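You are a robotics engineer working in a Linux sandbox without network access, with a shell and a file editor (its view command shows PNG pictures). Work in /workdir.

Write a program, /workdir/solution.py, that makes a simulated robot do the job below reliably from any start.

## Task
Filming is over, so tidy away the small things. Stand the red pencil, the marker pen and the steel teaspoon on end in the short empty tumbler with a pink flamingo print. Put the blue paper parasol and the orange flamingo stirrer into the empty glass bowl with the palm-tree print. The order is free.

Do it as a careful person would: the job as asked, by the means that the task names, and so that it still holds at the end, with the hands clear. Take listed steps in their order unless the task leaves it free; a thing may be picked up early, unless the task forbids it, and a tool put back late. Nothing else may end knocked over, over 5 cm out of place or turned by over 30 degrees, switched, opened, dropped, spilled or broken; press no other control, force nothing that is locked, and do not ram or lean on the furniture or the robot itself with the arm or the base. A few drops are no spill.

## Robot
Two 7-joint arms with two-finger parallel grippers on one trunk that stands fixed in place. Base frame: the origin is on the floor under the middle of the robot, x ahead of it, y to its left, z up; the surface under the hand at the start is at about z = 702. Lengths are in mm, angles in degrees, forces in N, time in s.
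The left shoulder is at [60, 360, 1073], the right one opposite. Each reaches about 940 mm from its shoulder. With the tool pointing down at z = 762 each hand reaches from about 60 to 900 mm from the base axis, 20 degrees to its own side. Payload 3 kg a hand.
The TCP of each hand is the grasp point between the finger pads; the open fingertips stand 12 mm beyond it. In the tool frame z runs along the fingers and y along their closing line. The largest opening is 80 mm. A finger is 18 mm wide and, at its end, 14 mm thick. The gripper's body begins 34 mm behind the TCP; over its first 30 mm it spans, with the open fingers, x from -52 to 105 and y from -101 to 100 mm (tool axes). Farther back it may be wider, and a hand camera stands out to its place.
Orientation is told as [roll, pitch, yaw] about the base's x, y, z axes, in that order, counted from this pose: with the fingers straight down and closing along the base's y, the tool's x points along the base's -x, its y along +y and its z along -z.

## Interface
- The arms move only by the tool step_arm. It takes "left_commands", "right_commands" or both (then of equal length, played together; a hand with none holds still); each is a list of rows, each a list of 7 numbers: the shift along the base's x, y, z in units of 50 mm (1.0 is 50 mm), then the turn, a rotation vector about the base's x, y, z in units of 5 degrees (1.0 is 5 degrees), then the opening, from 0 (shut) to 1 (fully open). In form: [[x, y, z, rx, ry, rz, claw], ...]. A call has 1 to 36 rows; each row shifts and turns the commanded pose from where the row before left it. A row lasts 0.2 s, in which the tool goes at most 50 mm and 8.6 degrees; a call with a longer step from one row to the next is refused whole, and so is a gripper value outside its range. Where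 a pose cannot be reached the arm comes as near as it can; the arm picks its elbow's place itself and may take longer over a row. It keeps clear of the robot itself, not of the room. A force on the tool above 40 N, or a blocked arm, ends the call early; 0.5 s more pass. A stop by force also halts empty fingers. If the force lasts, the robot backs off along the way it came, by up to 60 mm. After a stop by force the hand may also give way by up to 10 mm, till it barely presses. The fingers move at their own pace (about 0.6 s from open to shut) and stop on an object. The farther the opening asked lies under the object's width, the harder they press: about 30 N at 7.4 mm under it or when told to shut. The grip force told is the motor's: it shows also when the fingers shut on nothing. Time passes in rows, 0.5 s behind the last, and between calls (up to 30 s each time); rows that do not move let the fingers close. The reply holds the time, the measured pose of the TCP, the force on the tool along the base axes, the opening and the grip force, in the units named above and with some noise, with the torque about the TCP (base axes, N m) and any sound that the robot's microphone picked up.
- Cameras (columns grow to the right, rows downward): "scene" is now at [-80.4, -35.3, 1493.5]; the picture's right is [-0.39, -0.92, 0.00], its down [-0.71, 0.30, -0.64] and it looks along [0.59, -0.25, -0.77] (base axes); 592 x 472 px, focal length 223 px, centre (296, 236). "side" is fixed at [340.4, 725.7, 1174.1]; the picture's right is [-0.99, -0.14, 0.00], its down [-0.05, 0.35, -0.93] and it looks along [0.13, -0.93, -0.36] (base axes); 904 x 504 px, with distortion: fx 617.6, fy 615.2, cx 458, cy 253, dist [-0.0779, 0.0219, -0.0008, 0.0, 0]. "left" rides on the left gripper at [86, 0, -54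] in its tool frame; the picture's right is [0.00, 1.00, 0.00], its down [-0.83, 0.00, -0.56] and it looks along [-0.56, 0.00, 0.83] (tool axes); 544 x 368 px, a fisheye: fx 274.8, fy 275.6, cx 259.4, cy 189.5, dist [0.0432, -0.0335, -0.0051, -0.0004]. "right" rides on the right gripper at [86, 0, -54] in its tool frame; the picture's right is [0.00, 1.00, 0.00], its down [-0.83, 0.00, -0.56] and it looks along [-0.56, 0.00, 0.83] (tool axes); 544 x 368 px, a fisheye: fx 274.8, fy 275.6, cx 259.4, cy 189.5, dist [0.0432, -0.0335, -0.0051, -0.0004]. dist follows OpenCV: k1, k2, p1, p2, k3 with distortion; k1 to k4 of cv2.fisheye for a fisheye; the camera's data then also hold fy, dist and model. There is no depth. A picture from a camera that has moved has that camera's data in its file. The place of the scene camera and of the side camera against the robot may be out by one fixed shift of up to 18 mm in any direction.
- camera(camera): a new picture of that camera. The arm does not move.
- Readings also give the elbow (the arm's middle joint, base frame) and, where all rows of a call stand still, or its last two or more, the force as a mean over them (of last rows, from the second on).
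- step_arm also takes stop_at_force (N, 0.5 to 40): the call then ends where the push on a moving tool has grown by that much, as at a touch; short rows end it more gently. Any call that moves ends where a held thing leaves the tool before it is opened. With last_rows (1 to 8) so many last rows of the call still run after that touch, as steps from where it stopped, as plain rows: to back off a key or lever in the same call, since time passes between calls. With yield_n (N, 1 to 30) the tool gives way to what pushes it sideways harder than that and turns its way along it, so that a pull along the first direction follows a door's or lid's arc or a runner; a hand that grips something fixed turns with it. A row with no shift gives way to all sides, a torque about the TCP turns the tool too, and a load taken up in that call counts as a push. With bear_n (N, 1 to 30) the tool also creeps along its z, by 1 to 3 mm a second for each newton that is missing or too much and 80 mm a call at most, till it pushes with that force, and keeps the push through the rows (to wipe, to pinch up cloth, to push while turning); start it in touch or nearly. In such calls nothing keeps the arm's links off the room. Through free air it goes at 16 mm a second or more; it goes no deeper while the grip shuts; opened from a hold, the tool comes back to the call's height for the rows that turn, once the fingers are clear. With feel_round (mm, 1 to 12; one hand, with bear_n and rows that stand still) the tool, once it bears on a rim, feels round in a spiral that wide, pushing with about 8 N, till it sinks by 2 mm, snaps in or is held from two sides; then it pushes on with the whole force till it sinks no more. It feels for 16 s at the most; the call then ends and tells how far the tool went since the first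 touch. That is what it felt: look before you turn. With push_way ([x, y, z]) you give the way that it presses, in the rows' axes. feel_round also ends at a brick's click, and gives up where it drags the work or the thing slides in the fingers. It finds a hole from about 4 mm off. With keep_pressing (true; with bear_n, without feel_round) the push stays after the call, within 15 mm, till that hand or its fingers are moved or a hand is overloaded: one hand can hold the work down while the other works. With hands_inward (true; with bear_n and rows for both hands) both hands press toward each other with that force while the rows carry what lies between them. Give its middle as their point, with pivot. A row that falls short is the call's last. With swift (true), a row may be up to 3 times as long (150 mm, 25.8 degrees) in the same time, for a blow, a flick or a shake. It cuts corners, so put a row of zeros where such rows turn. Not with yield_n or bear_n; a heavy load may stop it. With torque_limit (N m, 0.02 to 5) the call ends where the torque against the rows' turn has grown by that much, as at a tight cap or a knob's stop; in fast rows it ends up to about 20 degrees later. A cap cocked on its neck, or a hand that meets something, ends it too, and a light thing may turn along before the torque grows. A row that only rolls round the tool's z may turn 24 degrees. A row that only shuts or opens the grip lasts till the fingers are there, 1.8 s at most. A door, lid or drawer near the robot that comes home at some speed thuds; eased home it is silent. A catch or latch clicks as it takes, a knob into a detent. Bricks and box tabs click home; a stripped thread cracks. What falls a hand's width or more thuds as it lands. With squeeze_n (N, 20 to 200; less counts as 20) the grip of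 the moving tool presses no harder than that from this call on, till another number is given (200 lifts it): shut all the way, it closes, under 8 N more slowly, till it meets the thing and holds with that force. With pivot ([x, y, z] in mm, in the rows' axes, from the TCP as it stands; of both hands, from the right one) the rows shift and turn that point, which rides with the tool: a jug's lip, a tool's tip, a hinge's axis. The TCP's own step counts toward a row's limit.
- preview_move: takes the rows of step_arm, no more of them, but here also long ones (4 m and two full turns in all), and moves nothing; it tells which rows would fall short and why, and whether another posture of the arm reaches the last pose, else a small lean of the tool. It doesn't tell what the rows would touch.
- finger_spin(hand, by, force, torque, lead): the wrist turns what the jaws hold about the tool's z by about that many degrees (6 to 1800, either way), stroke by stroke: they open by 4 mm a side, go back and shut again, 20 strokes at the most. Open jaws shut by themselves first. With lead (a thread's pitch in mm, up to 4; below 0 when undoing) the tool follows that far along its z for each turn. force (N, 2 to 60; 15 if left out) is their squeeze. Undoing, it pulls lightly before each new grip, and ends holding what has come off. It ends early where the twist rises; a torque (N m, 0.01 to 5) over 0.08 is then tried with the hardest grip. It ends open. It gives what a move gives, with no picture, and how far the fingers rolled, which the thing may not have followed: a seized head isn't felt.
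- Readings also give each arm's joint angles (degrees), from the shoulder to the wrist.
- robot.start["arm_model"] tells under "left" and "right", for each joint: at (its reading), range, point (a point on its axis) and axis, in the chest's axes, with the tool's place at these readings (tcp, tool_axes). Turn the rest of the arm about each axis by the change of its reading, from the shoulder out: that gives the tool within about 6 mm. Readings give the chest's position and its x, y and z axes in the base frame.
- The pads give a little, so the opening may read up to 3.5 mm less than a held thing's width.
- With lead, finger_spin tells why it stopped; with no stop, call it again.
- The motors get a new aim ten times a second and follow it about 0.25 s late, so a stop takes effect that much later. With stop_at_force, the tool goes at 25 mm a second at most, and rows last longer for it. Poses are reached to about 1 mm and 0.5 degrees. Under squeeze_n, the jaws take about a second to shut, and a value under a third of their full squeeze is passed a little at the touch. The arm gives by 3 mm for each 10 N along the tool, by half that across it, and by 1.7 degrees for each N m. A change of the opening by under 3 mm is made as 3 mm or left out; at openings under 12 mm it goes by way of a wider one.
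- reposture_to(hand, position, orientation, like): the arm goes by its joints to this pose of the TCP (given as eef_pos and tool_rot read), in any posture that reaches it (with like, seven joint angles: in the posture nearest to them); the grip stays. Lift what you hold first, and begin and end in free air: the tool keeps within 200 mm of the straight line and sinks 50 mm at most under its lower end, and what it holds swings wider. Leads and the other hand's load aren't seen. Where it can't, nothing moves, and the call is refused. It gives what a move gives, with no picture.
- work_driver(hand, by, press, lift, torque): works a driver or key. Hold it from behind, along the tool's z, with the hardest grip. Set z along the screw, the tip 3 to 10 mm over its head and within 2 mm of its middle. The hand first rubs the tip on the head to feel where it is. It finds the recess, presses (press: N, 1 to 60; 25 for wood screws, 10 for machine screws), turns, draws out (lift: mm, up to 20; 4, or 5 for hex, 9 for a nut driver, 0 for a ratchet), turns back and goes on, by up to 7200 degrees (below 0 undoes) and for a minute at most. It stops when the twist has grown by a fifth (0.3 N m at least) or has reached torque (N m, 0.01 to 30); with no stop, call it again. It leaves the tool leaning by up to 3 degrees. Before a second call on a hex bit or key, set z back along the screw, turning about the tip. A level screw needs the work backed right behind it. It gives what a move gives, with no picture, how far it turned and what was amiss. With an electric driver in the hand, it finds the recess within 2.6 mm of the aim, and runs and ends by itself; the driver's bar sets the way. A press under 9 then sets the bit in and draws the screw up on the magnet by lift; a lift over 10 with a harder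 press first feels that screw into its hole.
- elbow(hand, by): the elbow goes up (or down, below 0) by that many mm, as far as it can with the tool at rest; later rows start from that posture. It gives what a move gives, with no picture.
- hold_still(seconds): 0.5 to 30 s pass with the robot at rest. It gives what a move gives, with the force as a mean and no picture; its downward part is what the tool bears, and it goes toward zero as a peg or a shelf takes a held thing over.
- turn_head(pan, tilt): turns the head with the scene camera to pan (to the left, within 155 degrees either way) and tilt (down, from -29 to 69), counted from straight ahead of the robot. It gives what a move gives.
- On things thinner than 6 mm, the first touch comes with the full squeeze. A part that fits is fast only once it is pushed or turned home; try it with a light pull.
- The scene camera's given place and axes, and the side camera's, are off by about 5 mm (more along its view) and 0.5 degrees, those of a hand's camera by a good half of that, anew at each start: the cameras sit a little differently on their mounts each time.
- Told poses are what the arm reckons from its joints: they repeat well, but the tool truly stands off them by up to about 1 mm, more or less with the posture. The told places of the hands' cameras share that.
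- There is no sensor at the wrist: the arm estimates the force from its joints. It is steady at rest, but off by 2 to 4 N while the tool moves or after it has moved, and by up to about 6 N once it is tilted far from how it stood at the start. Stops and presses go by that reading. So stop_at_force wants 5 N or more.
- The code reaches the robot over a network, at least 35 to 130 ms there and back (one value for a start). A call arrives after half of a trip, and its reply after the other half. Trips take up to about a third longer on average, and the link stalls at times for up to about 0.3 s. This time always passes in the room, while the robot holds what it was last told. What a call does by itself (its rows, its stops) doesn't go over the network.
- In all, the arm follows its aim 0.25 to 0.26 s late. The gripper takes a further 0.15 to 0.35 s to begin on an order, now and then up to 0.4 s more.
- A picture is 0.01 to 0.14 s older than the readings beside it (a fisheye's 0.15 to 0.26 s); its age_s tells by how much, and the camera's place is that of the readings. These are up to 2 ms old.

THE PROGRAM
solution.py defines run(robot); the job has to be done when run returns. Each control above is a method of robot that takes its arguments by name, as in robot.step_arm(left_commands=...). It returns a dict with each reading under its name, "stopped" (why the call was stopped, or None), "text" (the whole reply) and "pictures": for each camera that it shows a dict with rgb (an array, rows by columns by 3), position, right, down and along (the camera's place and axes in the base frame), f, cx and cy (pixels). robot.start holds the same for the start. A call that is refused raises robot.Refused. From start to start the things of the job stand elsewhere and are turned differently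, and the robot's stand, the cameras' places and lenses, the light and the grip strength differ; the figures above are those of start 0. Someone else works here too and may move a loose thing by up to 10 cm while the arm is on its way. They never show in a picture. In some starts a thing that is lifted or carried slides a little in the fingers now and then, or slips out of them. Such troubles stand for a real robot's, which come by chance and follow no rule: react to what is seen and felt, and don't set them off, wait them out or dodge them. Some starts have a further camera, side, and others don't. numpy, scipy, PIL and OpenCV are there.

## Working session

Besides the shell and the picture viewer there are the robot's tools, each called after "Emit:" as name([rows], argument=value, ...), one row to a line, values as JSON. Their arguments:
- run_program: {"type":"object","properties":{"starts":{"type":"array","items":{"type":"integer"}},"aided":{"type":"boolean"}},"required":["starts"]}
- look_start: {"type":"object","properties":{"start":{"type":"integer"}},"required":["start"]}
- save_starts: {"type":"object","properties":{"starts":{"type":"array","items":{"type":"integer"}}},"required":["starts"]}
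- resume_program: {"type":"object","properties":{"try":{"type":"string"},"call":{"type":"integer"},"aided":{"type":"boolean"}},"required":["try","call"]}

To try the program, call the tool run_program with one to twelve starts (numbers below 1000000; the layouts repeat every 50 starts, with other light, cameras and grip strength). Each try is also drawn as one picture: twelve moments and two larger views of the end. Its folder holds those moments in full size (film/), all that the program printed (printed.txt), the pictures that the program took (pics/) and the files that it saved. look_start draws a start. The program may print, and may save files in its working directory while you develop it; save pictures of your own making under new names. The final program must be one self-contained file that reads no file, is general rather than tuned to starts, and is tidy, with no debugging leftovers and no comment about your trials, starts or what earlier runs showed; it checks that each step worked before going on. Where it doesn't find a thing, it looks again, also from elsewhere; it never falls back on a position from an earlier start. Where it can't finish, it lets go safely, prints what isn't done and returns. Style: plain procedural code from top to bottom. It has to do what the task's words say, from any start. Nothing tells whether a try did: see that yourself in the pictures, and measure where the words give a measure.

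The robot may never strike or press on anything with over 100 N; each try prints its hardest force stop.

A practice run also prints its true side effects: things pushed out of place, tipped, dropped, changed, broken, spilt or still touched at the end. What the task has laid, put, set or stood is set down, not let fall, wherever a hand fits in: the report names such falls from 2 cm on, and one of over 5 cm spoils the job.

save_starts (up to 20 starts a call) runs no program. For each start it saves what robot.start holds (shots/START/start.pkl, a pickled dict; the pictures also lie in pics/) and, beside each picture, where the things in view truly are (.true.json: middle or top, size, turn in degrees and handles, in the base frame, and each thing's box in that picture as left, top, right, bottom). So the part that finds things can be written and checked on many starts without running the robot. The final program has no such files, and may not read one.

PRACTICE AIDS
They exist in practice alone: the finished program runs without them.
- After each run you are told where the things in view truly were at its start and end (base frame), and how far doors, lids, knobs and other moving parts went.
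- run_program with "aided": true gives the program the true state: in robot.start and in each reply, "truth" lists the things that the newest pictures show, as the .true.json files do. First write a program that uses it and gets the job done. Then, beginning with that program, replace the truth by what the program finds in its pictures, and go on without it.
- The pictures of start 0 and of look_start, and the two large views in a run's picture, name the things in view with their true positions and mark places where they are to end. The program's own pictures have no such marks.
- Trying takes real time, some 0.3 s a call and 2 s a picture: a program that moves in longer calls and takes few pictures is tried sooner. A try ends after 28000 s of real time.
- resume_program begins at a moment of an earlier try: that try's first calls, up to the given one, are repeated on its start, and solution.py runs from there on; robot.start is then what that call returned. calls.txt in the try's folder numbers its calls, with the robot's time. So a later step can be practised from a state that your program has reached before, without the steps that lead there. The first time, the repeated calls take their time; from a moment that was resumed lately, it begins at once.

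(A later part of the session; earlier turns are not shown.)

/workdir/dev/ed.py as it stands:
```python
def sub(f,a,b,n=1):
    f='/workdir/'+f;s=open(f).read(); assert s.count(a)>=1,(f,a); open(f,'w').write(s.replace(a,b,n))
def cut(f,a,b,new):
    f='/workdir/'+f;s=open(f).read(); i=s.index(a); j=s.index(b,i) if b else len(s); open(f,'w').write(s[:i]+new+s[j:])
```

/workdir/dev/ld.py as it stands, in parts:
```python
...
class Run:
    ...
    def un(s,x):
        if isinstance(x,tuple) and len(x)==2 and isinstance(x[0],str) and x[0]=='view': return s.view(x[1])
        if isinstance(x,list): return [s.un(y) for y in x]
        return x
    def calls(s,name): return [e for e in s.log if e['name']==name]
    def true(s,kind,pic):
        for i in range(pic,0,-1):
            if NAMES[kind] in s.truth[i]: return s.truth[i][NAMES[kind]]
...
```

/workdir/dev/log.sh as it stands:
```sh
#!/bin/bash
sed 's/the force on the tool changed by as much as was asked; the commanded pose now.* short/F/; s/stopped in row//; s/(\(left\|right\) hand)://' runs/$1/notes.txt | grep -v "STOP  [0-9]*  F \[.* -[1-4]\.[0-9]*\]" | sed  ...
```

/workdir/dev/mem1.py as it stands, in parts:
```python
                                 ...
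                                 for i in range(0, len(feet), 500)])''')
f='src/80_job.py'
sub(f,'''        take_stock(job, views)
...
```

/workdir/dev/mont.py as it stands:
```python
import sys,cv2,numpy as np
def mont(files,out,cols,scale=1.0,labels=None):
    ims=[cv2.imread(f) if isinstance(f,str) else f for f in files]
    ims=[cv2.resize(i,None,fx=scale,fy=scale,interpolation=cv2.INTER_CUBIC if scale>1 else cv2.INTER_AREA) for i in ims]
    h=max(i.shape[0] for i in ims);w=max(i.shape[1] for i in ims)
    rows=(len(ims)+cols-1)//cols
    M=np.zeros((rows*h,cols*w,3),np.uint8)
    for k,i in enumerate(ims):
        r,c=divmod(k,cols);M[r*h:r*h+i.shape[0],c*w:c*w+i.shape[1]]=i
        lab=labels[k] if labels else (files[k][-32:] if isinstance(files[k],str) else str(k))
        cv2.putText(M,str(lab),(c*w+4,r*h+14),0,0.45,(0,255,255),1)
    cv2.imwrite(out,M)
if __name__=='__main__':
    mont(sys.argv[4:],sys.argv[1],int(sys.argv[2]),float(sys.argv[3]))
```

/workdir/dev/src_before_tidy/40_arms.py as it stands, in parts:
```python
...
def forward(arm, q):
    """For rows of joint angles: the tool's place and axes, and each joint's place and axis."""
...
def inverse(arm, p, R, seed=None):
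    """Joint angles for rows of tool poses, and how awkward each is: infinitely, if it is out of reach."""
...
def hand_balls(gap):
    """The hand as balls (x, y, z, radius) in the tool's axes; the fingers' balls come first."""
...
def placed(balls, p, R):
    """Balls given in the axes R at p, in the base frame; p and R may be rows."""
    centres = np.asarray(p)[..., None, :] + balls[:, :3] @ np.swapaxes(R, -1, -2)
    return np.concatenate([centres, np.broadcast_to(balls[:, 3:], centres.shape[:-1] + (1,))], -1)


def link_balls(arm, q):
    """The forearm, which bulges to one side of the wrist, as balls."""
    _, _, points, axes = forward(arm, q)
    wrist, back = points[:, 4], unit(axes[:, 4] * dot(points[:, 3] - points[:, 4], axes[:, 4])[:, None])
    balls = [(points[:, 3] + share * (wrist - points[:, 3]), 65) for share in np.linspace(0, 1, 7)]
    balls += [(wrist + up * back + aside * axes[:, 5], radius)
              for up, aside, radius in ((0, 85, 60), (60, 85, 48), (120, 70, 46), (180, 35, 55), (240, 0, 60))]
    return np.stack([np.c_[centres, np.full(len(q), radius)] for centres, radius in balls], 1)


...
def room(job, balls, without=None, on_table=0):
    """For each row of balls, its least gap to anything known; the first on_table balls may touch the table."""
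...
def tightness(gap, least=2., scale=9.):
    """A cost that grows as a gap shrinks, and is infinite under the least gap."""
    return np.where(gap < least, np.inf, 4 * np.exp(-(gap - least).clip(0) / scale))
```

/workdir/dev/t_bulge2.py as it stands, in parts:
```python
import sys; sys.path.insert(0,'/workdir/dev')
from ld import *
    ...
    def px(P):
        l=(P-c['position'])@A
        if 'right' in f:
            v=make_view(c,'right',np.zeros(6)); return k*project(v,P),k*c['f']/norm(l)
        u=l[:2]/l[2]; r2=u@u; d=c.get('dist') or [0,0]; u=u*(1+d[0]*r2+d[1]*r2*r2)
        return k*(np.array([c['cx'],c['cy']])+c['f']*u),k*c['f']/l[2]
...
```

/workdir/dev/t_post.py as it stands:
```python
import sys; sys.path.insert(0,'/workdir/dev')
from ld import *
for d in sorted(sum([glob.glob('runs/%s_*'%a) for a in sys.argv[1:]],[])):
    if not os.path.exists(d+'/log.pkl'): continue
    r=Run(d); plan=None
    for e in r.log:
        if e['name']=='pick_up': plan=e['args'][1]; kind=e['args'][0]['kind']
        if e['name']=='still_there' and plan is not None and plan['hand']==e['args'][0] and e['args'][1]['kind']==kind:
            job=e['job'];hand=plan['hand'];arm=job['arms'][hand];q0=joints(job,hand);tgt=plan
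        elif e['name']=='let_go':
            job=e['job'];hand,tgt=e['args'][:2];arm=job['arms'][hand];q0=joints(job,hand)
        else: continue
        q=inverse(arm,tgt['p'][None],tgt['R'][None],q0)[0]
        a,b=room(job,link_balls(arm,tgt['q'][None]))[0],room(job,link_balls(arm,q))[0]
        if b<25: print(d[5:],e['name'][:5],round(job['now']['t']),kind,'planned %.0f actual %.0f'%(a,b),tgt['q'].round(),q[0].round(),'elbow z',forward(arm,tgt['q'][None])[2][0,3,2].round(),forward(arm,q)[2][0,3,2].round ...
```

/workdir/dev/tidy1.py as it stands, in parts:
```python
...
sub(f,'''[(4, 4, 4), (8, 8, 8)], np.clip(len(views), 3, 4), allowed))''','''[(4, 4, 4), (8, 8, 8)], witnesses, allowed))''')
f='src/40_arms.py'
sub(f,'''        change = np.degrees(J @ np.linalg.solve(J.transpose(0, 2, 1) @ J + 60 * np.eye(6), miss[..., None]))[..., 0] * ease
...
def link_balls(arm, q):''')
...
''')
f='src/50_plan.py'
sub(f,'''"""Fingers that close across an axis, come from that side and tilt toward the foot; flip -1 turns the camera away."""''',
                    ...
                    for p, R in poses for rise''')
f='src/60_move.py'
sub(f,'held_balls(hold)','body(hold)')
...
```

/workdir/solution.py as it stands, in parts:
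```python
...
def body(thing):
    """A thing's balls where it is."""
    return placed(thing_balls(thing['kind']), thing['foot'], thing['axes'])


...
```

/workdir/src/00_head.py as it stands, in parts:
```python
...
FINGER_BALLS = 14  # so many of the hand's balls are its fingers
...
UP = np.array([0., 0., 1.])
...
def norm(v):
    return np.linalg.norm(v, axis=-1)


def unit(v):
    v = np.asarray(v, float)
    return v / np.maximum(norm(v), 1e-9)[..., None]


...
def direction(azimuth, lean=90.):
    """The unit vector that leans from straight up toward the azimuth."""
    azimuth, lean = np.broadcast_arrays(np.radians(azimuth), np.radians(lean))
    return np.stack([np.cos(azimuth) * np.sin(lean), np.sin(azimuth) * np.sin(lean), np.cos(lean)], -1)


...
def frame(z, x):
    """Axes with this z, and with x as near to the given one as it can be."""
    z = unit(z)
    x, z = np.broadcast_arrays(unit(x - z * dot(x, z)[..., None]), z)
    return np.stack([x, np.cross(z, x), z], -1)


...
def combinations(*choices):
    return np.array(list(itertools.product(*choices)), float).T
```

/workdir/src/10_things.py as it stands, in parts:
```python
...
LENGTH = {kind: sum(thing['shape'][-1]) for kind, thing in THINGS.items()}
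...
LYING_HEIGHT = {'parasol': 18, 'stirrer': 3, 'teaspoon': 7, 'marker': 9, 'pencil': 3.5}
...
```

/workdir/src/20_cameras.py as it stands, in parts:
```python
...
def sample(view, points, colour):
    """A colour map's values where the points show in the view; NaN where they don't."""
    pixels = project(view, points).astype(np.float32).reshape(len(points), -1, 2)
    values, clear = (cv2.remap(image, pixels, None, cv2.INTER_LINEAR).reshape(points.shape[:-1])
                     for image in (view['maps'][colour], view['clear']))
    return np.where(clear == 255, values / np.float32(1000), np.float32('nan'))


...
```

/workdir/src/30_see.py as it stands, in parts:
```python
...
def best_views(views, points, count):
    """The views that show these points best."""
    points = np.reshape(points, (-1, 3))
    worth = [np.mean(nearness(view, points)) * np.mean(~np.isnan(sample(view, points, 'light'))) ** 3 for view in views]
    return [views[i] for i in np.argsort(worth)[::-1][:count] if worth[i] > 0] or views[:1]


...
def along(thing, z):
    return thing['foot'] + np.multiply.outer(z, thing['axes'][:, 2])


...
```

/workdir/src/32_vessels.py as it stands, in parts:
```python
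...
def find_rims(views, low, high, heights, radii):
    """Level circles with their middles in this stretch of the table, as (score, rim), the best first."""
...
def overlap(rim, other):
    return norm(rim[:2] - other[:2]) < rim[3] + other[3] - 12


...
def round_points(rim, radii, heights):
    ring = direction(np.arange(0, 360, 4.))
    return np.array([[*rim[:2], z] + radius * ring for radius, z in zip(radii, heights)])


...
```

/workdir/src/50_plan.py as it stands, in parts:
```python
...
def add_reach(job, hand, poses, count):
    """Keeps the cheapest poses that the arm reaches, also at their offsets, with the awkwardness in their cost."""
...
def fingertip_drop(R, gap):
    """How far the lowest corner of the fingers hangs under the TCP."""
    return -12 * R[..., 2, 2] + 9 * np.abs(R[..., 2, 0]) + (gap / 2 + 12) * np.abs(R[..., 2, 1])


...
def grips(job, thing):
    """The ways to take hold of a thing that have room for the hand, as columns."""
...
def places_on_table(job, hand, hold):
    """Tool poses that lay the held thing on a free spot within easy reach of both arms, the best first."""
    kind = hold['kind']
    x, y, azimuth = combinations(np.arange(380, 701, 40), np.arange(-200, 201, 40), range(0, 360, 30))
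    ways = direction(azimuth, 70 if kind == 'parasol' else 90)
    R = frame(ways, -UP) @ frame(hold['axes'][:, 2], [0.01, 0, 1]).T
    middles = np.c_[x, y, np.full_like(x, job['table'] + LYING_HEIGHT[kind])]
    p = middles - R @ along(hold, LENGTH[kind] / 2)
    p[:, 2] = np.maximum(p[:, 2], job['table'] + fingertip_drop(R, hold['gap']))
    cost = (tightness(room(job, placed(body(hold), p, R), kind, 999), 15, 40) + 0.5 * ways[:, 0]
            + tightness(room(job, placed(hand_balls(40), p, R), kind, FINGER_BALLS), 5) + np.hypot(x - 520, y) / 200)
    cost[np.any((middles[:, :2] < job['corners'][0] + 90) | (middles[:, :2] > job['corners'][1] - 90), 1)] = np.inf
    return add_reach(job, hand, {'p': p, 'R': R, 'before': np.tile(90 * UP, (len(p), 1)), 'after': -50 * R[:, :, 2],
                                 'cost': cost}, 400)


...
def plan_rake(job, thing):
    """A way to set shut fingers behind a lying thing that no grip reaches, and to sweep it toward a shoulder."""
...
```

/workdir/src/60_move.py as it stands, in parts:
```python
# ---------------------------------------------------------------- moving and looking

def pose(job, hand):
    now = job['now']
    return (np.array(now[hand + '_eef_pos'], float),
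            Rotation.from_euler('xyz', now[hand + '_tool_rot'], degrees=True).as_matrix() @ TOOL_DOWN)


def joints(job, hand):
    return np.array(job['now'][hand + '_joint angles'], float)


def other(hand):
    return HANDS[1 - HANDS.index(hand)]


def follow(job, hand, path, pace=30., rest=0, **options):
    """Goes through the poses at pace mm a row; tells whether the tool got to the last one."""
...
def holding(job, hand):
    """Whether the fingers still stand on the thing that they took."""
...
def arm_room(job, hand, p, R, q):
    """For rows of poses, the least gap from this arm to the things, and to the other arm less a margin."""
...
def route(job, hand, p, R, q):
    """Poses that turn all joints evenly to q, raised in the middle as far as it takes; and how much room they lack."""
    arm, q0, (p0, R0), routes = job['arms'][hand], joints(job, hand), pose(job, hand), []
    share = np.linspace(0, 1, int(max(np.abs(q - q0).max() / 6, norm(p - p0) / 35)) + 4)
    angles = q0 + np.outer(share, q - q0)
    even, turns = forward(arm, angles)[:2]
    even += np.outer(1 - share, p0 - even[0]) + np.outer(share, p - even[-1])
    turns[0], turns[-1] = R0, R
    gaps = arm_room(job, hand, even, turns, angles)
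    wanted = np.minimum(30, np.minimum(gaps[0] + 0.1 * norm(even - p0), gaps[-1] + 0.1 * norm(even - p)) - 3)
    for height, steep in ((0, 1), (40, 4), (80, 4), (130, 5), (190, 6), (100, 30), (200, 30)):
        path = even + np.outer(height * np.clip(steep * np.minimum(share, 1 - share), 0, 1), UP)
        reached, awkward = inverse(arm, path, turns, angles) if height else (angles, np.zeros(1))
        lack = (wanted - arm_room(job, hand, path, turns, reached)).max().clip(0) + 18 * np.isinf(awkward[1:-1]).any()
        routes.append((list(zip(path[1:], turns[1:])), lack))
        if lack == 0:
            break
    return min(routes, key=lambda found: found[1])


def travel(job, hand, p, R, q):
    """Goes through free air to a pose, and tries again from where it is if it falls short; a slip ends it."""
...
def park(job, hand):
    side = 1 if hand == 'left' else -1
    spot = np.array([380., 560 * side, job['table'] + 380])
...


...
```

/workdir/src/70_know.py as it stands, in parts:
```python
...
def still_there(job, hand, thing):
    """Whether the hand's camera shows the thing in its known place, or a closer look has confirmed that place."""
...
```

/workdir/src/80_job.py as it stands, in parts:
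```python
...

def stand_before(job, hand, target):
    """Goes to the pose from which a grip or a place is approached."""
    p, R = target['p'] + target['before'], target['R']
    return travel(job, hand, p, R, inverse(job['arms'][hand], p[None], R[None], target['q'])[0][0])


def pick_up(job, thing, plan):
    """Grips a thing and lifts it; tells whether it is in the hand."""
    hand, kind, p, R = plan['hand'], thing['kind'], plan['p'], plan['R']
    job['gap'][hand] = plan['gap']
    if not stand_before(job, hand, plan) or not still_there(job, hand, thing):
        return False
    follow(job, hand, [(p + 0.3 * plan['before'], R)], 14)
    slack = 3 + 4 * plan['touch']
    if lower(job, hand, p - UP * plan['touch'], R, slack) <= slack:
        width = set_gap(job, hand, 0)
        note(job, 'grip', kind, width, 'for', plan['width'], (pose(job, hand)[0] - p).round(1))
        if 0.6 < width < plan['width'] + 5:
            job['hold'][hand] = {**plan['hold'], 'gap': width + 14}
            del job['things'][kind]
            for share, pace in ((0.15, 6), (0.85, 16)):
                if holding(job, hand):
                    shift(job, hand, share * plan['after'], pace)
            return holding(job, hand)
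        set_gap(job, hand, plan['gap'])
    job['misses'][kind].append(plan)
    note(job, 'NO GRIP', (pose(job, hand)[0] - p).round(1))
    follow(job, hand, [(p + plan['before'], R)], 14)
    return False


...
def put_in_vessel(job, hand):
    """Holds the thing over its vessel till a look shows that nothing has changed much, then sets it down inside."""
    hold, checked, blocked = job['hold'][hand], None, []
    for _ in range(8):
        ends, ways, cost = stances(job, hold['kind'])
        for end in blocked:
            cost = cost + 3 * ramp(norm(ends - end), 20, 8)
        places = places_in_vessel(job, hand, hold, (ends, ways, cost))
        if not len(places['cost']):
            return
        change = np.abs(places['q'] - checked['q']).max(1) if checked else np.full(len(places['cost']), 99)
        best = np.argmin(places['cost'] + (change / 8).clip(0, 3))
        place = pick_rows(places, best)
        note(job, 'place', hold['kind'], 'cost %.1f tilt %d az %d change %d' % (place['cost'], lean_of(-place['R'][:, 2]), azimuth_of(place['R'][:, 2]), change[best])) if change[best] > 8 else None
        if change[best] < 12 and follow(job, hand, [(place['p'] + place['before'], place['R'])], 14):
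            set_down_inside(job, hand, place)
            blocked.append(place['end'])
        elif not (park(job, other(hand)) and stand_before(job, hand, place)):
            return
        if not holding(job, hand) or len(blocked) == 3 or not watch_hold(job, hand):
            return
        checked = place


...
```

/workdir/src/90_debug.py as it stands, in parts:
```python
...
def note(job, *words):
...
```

View /workdir/view/a.png

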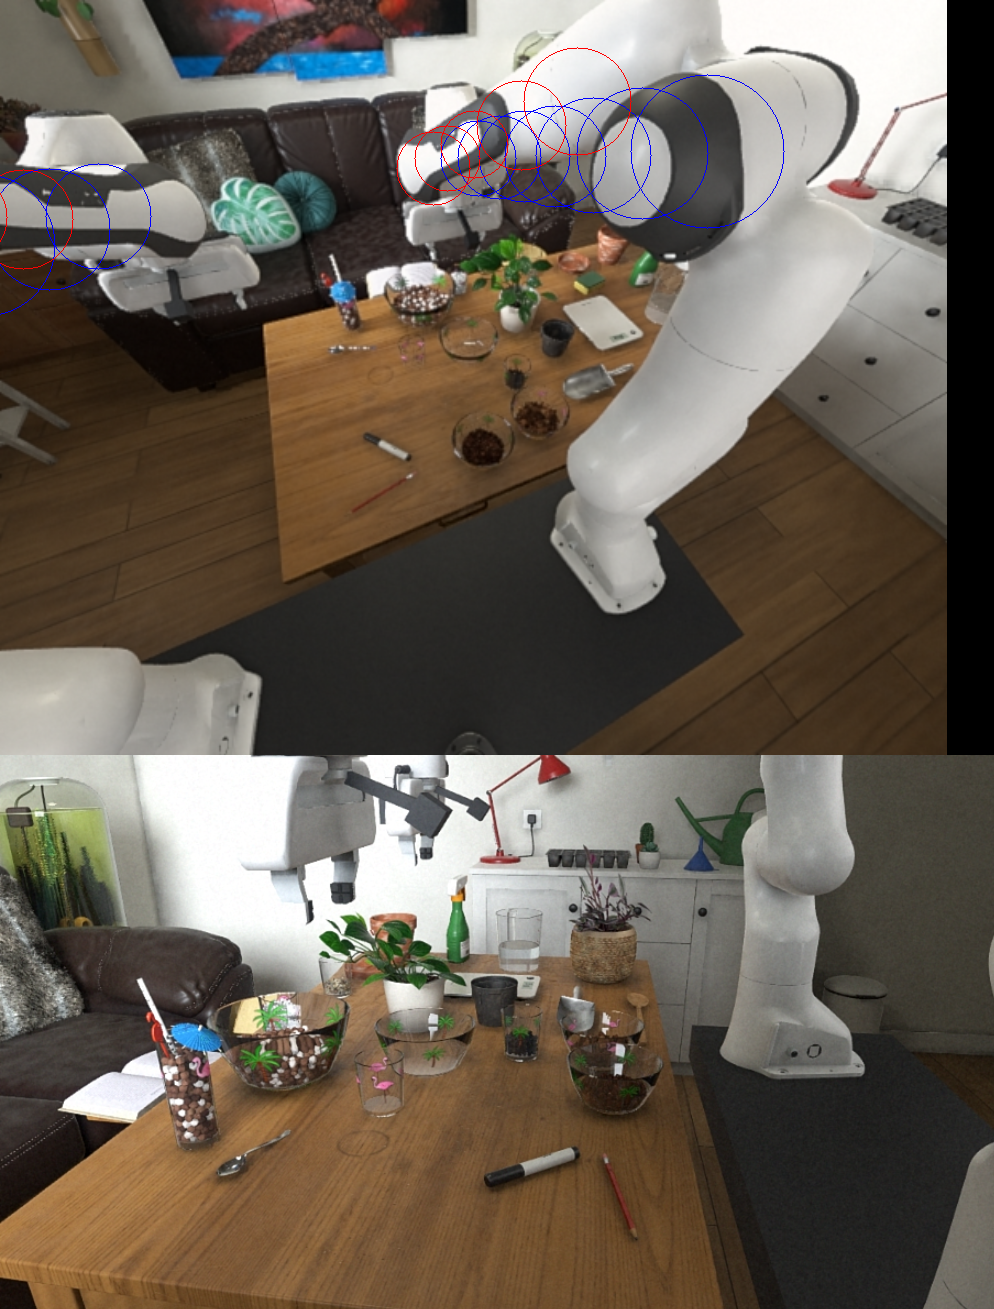

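```bash
cd /workdir && sed -i "s/d=c.get('dist') or \[0,0\]/d=list(c.get('dist',[]))+[0,0]/" dev/t_bulge2.py && python3 dev/t_bulge2.py
```

```text
(no output)
```

View /workdir/view/a.png

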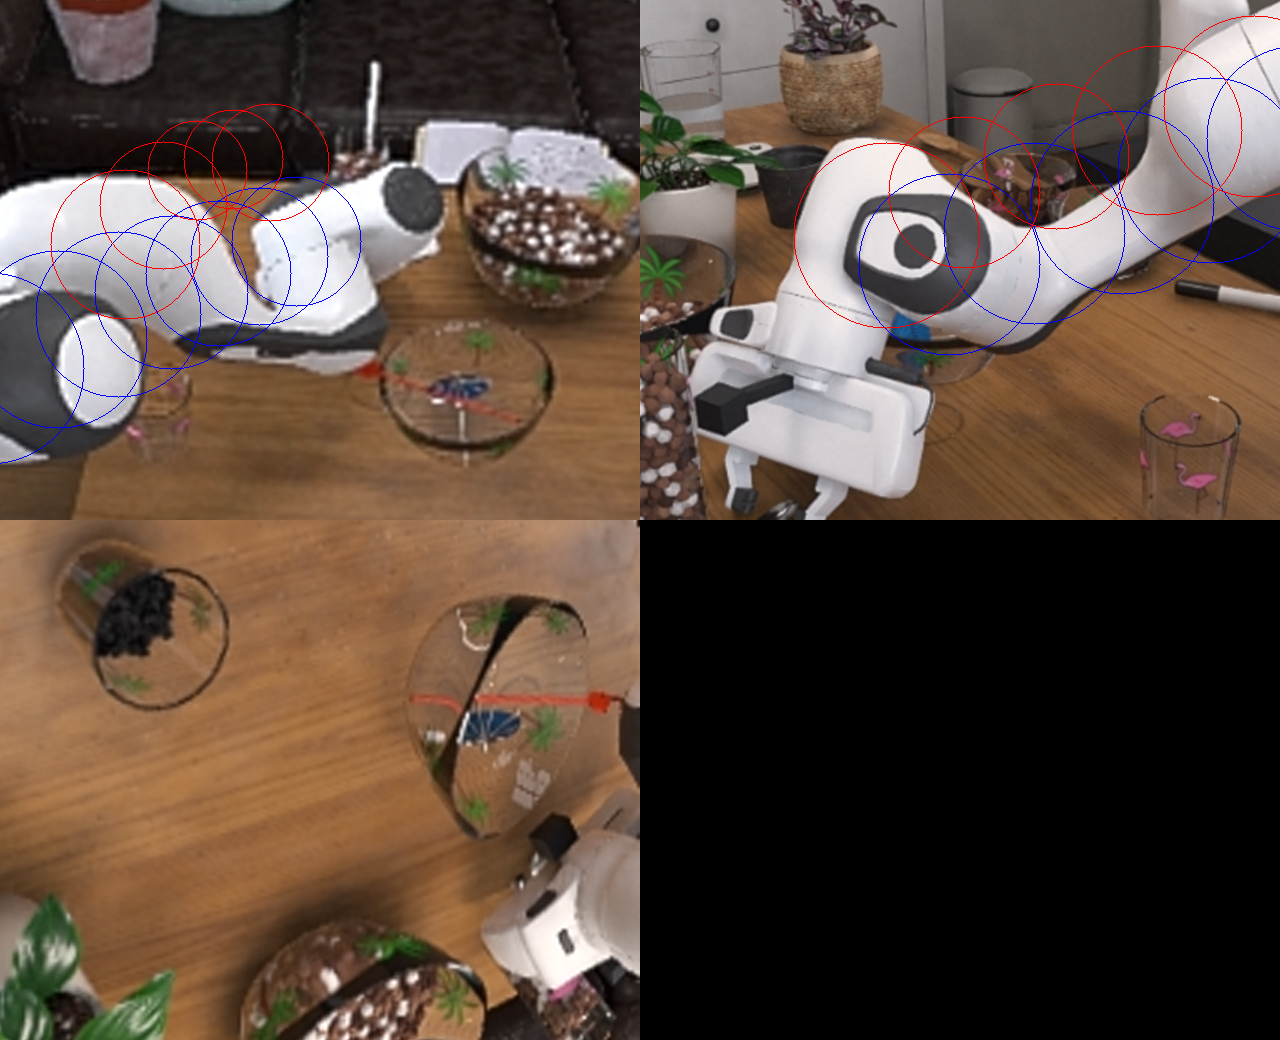

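```bash
cd /workdir && python3 - <<'EOF'
import sys; sys.path.insert(0,'/workdir/dev')
from ed import sub
f='src/40_arms.py'
sub(f,'''    """The forearm, which bulges to one side of the wrist, as balls."""
    _, _, points, axes = forward(arm, q)
''','''    """The forearm, which bulges to the inner side of the wrist, as balls."""
    _, _, points, axes = forward(arm, q)
    inward = -np.sign(arm['point'][0, 1]) * axes[:, 5]
''')
sub(f,"aside * axes[:, 5], radius)","aside * inward, radius)")
EOF
python3 dev/t_bulge2.py; python3 dev/t_post.py 012 019 020 021
```

```text
021_start614 still 338 teaspoon planned -40 actual -30 [ 35.  82. -12.  45. -29.  40. -97.] [ 18.  86.  30.  41. -77.  53. -88.] elbow z 1038.0 1026.0
```

View /workdir/view/a.png

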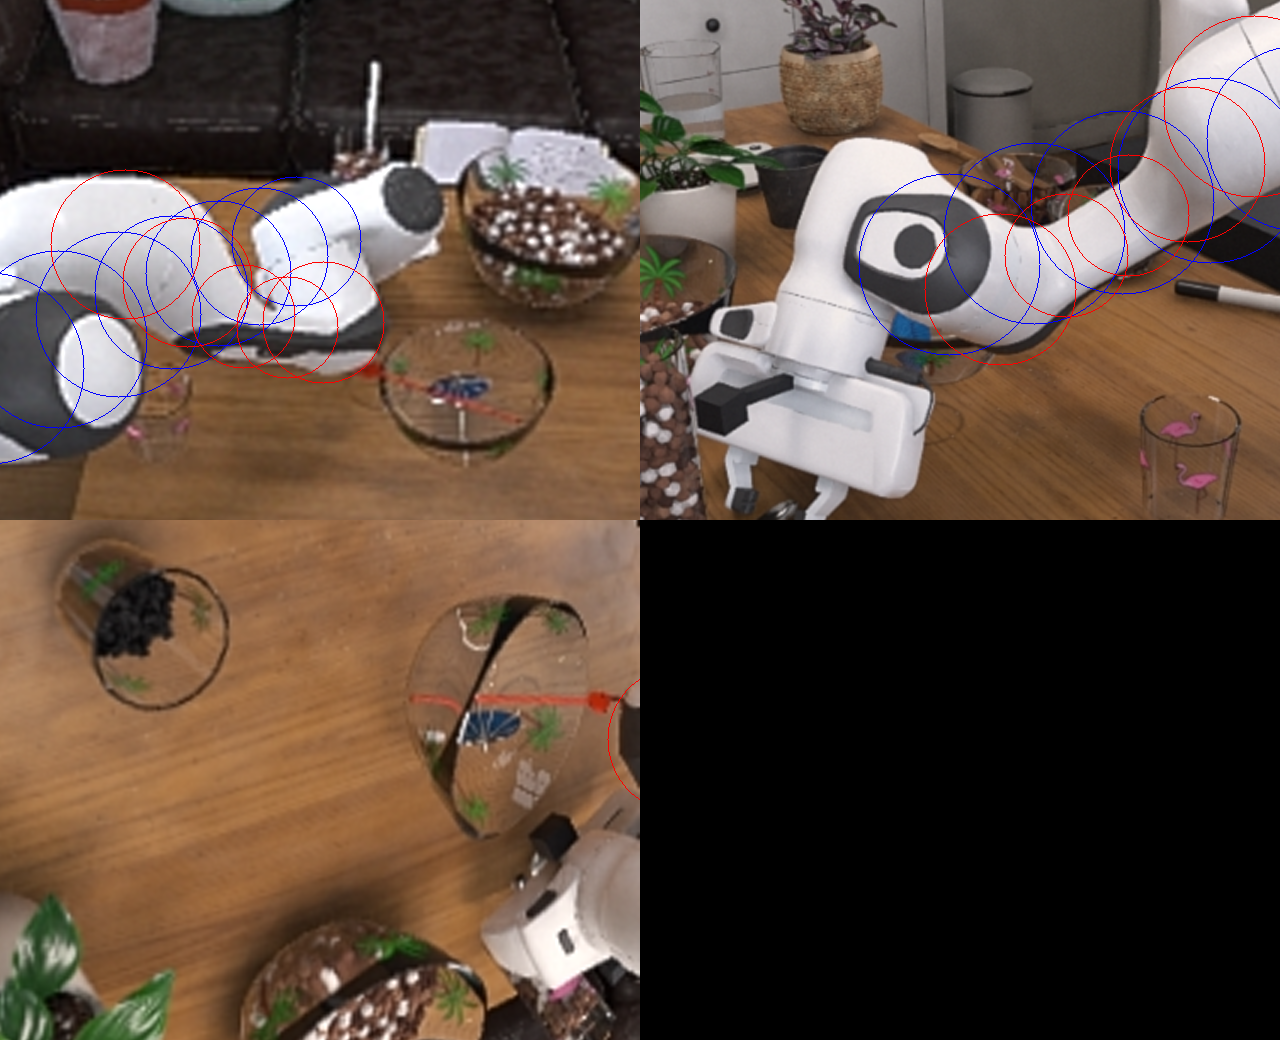

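```bash
cd /workdir && cat > dev/fix3.py <<'EOF'
import sys; sys.path.insert(0,'/workdir/dev')
from ed import sub,cut
f='src/60_move.py'
sub(f,'''"""Poses that turn all joints evenly to q, raised in the middle as far as it takes; and how much room they lack."""''',
 '''"""Poses that turn all joints evenly to q, with as much of a detour as it takes; and the room or reach they lack."""''')
cut(f,'''    for height, steep in (''','''        routes.append(''','''    inward = unit((arm['point'][0] - even) * [1, 1, 0])
    for rise, pull, steep in DETOURS:
        path = even + (rise * UP + pull * inward) * np.clip(steep * np.minimum(share, 1 - share), 0, 1)[:, None]
        reached = inverse(arm, path, turns, angles)[0] if rise else angles
        short = (norm(forward(arm, reached)[0] - path)[1:-1].max() - 1).clip(0) if rise else 0
        lack = (wanted - arm_room(job, hand, path, turns, reached)).max().clip(0) + short
''')
sub(f,'''# ---------------------------------------------------------------- moving and looking
''','''# ---------------------------------------------------------------- moving and looking

# Detours of a route: how far up, how far toward the shoulder, and how soon after the route's ends.
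DETOURS = ((0, 0, 1), (40, 0, 4), (80, 0, 4), (60, 60, 5), (130, 0, 5), (110, 110, 6), (190, 0, 6), (100, 0, 30),
           (60, 150, 6), (180, 180, 6), (200, 0, 30))

''')
f='src/80_job.py'
cut(f,'def stand_before','def pick_up','''def stand_before(job, hand, target):
    """Goes to the pose from which a grip or a place is approached; tells whether the forearm has room to go on."""
    arm, p, R = job['arms'][hand], target['p'][None], target['R'][None]
    q = inverse(arm, p + target['before'], R, target['q'])[0][0]
    if not travel(job, hand, p[0] + target['before'], R[0], q):
        return False
    note(job, 'FOREARM', joints(job, hand)) if room(job, link_balls(arm, inverse(arm, p, R, joints(job, hand))[0]))[0] < 10 else None
    return room(job, link_balls(arm, inverse(arm, p, R, joints(job, hand))[0]))[0] > 0


''')
sub(f,'''    if not stand_before(job, hand, plan) or not still_there(job, hand, thing):
        return False
    follow(''','''    if not stand_before(job, hand, plan):
        job['misses'][kind].append(plan)
        return False
    if not still_there(job, hand, thing):
        return False
    follow(''')
sub(f,"hold, checked, blocked = job['hold'][hand], None, []","hold, checked, blocked, unreached = job['hold'][hand], None, [], []")
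sub(f,'''        change = np.abs(places''','''        for q in unreached:
            places['cost'] += 5 * (np.abs(places['q'] - q).max(1) < 35)
        change = np.abs(places''')
sub(f,'''        elif not (park(job, other(hand)) and stand_before(job, hand, place)):
            return
        if not holding''','''        elif not (park(job, other(hand)) and stand_before(job, hand, place)) and holding(job, hand):
            checked = None
            unreached.append(place['q'])
            continue
        if not holding''')
f='src/50_plan.py'
cut(f,'''    x, y, azimuth = combinations(np.arange(380''','''    cost[np.any((middles''','''    x, y, azimuth, lean = combinations(range(380, 701, 40), range(-200, 201, 40), range(0, 360, 30),
                                       (25, 45, 60, 70, 82, 90, 98, 110))
    ways = direction(azimuth, lean)
    R = frame(ways, -UP) @ frame(hold['axes'][:, 2], [0.01, 0, 1]).T
    middles = np.c_[x, y, np.full_like(x, job['table'] + LYING_HEIGHT[kind])]
    p = middles - R @ along(hold, LENGTH[kind] / 2)
    ends = p[:, 2:] + R[:, 2] @ along(hold, np.array([0, LENGTH[kind]])).T
    raised = np.maximum(job['table'] + 1 - ends.min(1), job['table'] + fingertip_drop(R, hold['gap']) - p[:, 2]).clip(0)
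    p[:, 2] += raised
    cost = (tightness(room(job, placed(body(hold), p, R), kind, 999), 15, 40) + 0.5 * ways[:, 0] + raised / 5
            + tightness(room(job, placed(hand_balls(40), p, R), kind, FINGER_BALLS), 5) + np.hypot(x - 520, y) / 200
            + np.abs(lean - (70 if kind == 'parasol' else 90)) / 10)
''')
EOF
python3 dev/fix3.py && sed -n '/^def places_on_table/,/^def plan_move/p' src/50_plan.py && time python3 dev/t_554.py | grep -v "^ *\[\[\? *[0-9]*\. "
```

```text
def places_on_table(job, hand, hold):
    """Tool poses that lay the held thing on a free spot within easy reach of both arms, the best first."""
    kind = hold['kind']
    x, y, azimuth, lean = combinations(range(380, 701, 40), range(-200, 201, 40), range(0, 360, 30),
                                       (25, 45, 60, 70, 82, 90, 98, 110))
    ways = direction(azimuth, lean)
    R = frame(ways, -UP) @ frame(hold['axes'][:, 2], [0.01, 0, 1]).T
    middles = np.c_[x, y, np.full_like(x, job['table'] + LYING_HEIGHT[kind])]
    p = middles - R @ along(hold, LENGTH[kind] / 2)
    ends = p[:, 2:] + R[:, 2] @ along(hold, np.array([0, LENGTH[kind]])).T
    raised = np.maximum(job['table'] + 1 - ends.min(1), job['table'] + fingertip_drop(R, hold['gap']) - p[:, 2]).clip(0)
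    p[:, 2] += raised
    cost = (tightness(room(job, placed(body(hold), p, R), kind, 999), 15, 40) + 0.5 * ways[:, 0] + raised / 5
            + tightness(room(job, placed(hand_balls(40), p, R), kind, FINGER_BALLS), 5) + np.hypot(x - 520, y) / 200
            + np.abs(lean - (70 if kind == 'parasol' else 90)) / 10)
    cost[np.any((middles[:, :2] < job['corners'][0] + 90) | (middles[:, :2] > job['corners'][1] - 90), 1)] = np.inf
    return add_reach(job, hand, {'p': p, 'R': R, 'before': np.tile(90 * UP, (len(p), 1)), 'after': -50 * R[:, :, 2],
                                 'cost': cost}, 400)


def plan_move(job, thing):
at [ 886.96   96.88 1058.78] [-2.65 51.27 24.78 63.88 60.45 39.45 90.87]
to [ 626.29 -170.51  936.3 ] [ 43.13  51.99  -0.    58.82   0.01  69.2  -46.86]
0.0 [[853.0, 86.0, 1080.0], [785.0, 70.0, 1121.0], [738.0, 52.0, 1140.0], [718.0, 26.0, 1128.0], [697.0, 2.0, 1115.0], [676.0, -19.0, 1102.0], [655.0, -37.0, 1090.0], [634.0, -52.0, 1079.0], [614.0, -64.0, 1069.0], [595.0, -75.0, 1060.0], [581.0, -86.0, 1049.0], [603.0, -128.0, 991.0], [626.0, -171.0, 936.0]]
366 [5.5  5.54 5.57 5.59 5.62]
{'kind': 'stirrer', 'foot': array([-144.99,   -0.  ,  103.52]), 'axes': array([[-0.51, -0.26,  0.82],
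       [-0.45,  0.89, -0.  ],
       [-0.73, -0.37, -0.57]]), 'gap': 18}
real	0m2.365s
user	0m2.399s
sys	0m0.129s
```

```bash
cd /workdir && python3 - <<'EOF'
import sys; sys.path.insert(0,'/workdir/dev')
from ed import sub,cut
f='src/50_plan.py'
cut(f,'''    ends = p[:, 2:] + R[:, 2] @''','''    p[:, 2] += raised''','''    lowest = np.minimum(placed(body(hold), p, R)[..., 2].min(1) - 1, p[:, 2] - fingertip_drop(R, hold['gap']))
    raised = (job['table'] - lowest).clip(0)
''')
EOF
cat > dev/t_209.py <<'EOF'
import sys; sys.path.insert(0,'/workdir/dev')
import ld; from ld import *
ld.note=lambda *a:None
r=Run('021_start209')
for e in r.calls('plan_move'):
    th=e['args'][0]; job=e['job']
    if th['kind']!='teaspoon' or th['foot'][0]<800: continue
    print(job['now']['t'],th['foot'],th['axes'].round(2).tolist(),{k:v.round() for k,v in job['rims'].items() if v[1]>-100},job['table'])
    g=grips(job,th); ok=np.isfinite(g['cost']); print('grips with room',ok.sum(),'of',len(ok))
    arm=job['arms']['left']; w=norm(g['p']-207*g['R'][:,:,2]-arm['point'][1]); q,aw=inverse(arm,g['p'],g['R'])
    for name,m in(('room',ok),('reach',np.isfinite(aw)),('both',ok&np.isfinite(aw))):
        i=np.where(m)[0]; i=i[np.argsort(w[i])][:4]; print(name,m.sum(),[(g['z'][k],g['tilt'][k],g['flip'][k],g['skew'][k],w[k].round(),q[k,3].round(),round(g['cost'][k],1)) for k in i].__str__().replace('np.float64',''))
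    rr=add_reach(job,'left',g,2500); print('reached',len(rr['cost']), 'rake',(plan_rake(job,th) or {}).get('cost'))
EOF
python3 dev/t_209.py; cat dev/t_p.py
```

```text
313.8 [849.62 331.56 709.  ] [[0.57, -0.0, 0.82], [0.82, -0.0, -0.57], [0.0, 1.0, 0.0]] {'tumbler': array([812., 278., 787.,  36.]), 'glass': array([880.,  69., 863.,  29.])} 702.0
grips with room 378 of 1356
room 378 [((90.0), (-25.0), (-1.0), (20.0), (811.0), (30.0), (6.4)), ((90.0), (-12.0), (-1.0), (0.0), (824.0), (30.0), (2.9)), ((90.0), (-12.0), (-1.0), (55.0), (825.0), (30.0), (9.8)), ((114.0), (-25.0), (1.0), (0.0), (825.0), (30.0), (7.0))]
reach 212 [((60.0), (-45.0), (-1.0), (20.0), (696.0), (67.0), (inf)), ((60.0), (-45.0), (1.0), (20.0), (696.0), (67.0), (inf)), ((60.0), (-45.0), (1.0), (20.0), (710.0), (65.0), (inf)), ((60.0), (-45.0), (-1.0), (20.0), (710.0), (65.0), (inf))]
both 0 []
reached 0 rake None
571.2 [851.04 331.13 709.  ] [[0.56, -0.0, 0.83], [0.83, -0.0, -0.56], [0.0, 1.0, 0.0]] {'tumbler': array([756., 243., 787.,  36.]), 'glass': array([880.,  69., 863.,  29.])} 702.0
grips with room 998 of 1356
room 998 [((60.0), (-45.0), (-1.0), (20.0), (746.0), (62.0), (6.8)), ((60.0), (-35.0), (-1.0), (40.0), (757.0), (57.0), (7.3)), ((60.0), (-45.0), (-1.0), (0.0), (759.0), (54.0), (5.4)), ((60.0), (-35.0), (-1.0), (20.0), (759.0), (56.0), (3.2))]
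reach 206 [((60.0), (-45.0), (-1.0), (20.0), (698.0), (67.0), (inf)), ((60.0), (-45.0), (1.0), (20.0), (698.0), (67.0), (inf)), ((60.0), (-45.0), (1.0), (20.0), (711.0), (64.0), (inf)), ((60.0), (-45.0), (-1.0), (20.0), (711.0), (64.0), (inf))]
both 47 [((60.0), (-45.0), (-1.0), (20.0), (746.0), (62.0), (6.8)), ((60.0), (-35.0), (-1.0), (40.0), (757.0), (57.0), (7.3)), ((60.0), (-45.0), (-1.0), (0.0), (759.0), (54.0), (5.4)), ((60.0), (-35.0), (1.0), (20.0), (759.0), (56.0), (6.2))]
reached 30 rake 9.504767424002171
import sys,json;sys.path.insert(0,'dev')
from ld import *
import collections
def truth_job(s):
    T={}
    for f in glob.glob(f'/workdir/shots/{s}/pics/*.true.json'):
        d=json.load(open(f));T.update(truth_of(d if isinstance(d,list) else d['things']))
    st=pickle.load(open(f'/workdir/shots/{s}/start.pkl','rb'))
    sh=T['paper cocktail parasol']['centre'][1]-19 if 'paper cocktail parasol' in T else T['palm-print tumbler']['centre'][1]+350;S=np.array([0,sh,0.])
    job={'table':702.,'arms':{h:arm_model(st,h) for h in HANDS},'things':{},'shifts':collections.Counter(),'misses':{k:[] for k in GOAL}}
    job['corners']=np.array([[255,-520],[915,285+sh]])
    job['rims']={'tumbler':np.r_[T['flamingo tumbler']['centre'][:2],787,35.5],'bowl':np.r_[T['medium palm-print bowl']['centre'][:2],783,85],'glass':np.array([879,20+sh,862,31]),
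       1:np.array([310,-180+sh,775,72]),2:np.array([330,-340+sh,775,72]),3:np.array([470,-350+sh,787,36]),4:np.array([850,-206+sh,815,113])}
    job['leaves']=np.array([[740+120*np.cos(a),-470+sh+120*np.sin(a),z,28] for a in np.arange(0,6.3,.4) for z in (800,860)])
    for k,n,h in (('pencil','pencil',705.5),('marker','marker pen',711),('teaspoon','teaspoon',709)):
        d=-direction(T[n]['yaw']);job['things'][k]={'kind':k,'foot':np.r_[T[n]['centre'][:2],h]-d*LENGTH[k]/2,'axes':frame(d,np.cross(UP,d)),'where':'table'}
    for k,pt,z,a,x in (('parasol',[851,17,869],93.5,[-.435,-.04,.9],[0,1,0]),('stirrer',[891,47,874],164.5,[0,.26,.96],[0,1,0]),('straw',[924,16,937],230,[.29,-.02,.96],[0,1,0])):
        job['things'][k]={'kind':k,'foot':pt+S-z*unit(a),'axes':frame(a,np.array(x,float)),'where':'glass'}
    return job
if __name__=='__main__':
  for s in map(int,sys.argv[1:]):
    job=truth_job(s)
    for k in GOAL:
        t0=time.time();pl=plan_move(job,job['things'][k])
        if pl is None: print(s,k,'NONE');job['things'].pop(k);continue
        sk=norm(rotation_vector(pl['R']@pl['straight'].T))
        print(s,k[:4],pl['hand'][0],pl['goal'][:4],'%.1f/%.1f z%d t%d f%d sk%d ro%.2f'%(pl['cost'],pl['total'],pl['z'],pl['tilt'],pl['flip'],sk,pl['R'][2,1]),end=' ')
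        if pl['goal']!='table':
            P=pick_rows(places_in_vessel(job,pl['hand'],pl['hold'],stances(job,k)),0);h=pl['hold'];th={'kind':k,'foot':P['p']+P['R']@h['foot'],'axes':P['R']@h['axes'],'where':GOAL[k]}
            print('| hang %d tilt %d az %d lean %d laz %d'%(125-P['before'][2]-4*(GOAL[k]=='bowl'),lean_of(-P['R'][:,2]),azimuth_of(P['R'][:,2]),lean_of(th['axes'][:,2]),azimuth_of(th['axes'][:,2])),end=' ')
            if k=='parasol':
                a=azimuth_of(th['axes'][:,2]);th['axes']=frame(direction(a,70),UP)
            if k=='teaspoon':
                a=azimuth_of(th['axes'][:,2]);th['axes']=frame(direction(a,35),UP);th['foot']=np.r_[job['rims']['tumbler'][:2],710]-22*direction(a)
            job['things'][k]=th
        else: job['things'].pop(k)
        print('%.0fs'%(time.time()-t0))
```

```bash
cd /workdir && bash dev/log.sh 021_start209 | sed -n '/^ 31/,/^ 40/p' | head -20; cat > dev/t_track.py <<'EOF'
import sys; sys.path.insert(0,'/workdir/dev')
import ld; from ld import *
rows=[]
for d in sorted(sum([glob.glob('runs/%s*'%a) for a in sys.argv[2:]],[])):
    if not os.path.exists(d+'/log.pkl'): continue
    r=Run(d)
    for e in r.calls('track_vessel'):
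        name=e['args'][0]
        if name=='glass': continue
        job=e['job']; views=r.un(e['args'][1]); rim=job['rims'][name]; t=np.array(r.true(name,e['pic'])['centre'][:2])
        vs=best_views(views,rim[:3],4)
        found=find_rims(vs,rim[:2]-125,rim[:2]+125,[rim[2]],[0.988*rim[3]-0.5])[:4]
        seen=lambda c:[(np.mean(~np.isnan(sample(v,round_points(c,[c[3]],[c[2]]),'light'))),norm(v['position']-c[:3])) for v in vs]
        rows.append({'run':d[5:],'t':job['now']['t'],'name':name,'n':len(views),'rim':rim.copy(),'true':t,'found':[(s,c,seen(c),any(overlap(c,o) for k,o in job['rims'].items() if k!=name)) for s,c in found],'seen':seen(rim),'rims':job['rims']})
        for i in list(r.cache):
            if i<e['pic']-12: del r.cache[i]
pickle.dump(rows,open(sys.argv[1],'wb')); print(len(rows))
EOF
(python3 dev/t_track.py /tmp/t1.pkl 021_ & python3 dev/t_track.py /tmp/t2.pkl 019_ 020_; wait)
```

```text
 314 track tumbler 0.21 [57.1 28.2]
 314 rec teaspoon tum 0.24 tab 0.69 [907. 292. 709.] [ 0.82 -0.57  0.  ]
 314 PLAN teaspoon NONE
 345 track bowl 0.36 [ 1.  -5.1]
 345 rec marker tab 0.97 [555. -17. 711.] [1.   0.02 0.  ]
 345 PLAN marker left tumbler cost 0.508 total 1.55 z 118 tilt 25 flip 1 gap 38
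 364 grip marker 16.0 for 18.0 [0.5 0.4 0.9]
 367 place marker cost 1.0 tilt 48 az -90 change 99
 380 track tumbler 0.22 [-55.6 -26.9]
 380 hold marker 0.63 0.63 by 9.0 gap 16.0
 380 place marker cost 0.9 tilt 48 az -105 change 9
 389 lowered, short 2.9
 389 track tumbler 0.18 [-0.9  0.9]
 411 track tumbler 0.45 [-1.  -5.2]
 411 rec marker tum 0.70 tab 0.36 [751. 233. 775.] [-0.15 -0.46  0.87]
 424 rec pencil tab 0.98 [540. 140. 706.] [-0.23  0.97  0.  ]
 424 PLAN pencil left tumbler cost 0.266 total 2.72 z 28 tilt -12 flip -1 gap 27
 443 left STOP  1  the force on the tool passed its limit at 40 N (the readings are from after the  short [ 0.5  0.5 -0.5]
 445 grip pencil 5.8 for 7.4 [-0.3 -0.9  0.7]
 448 place pencil cost 2.5 tilt 67 az -90 change 99
251
286
```

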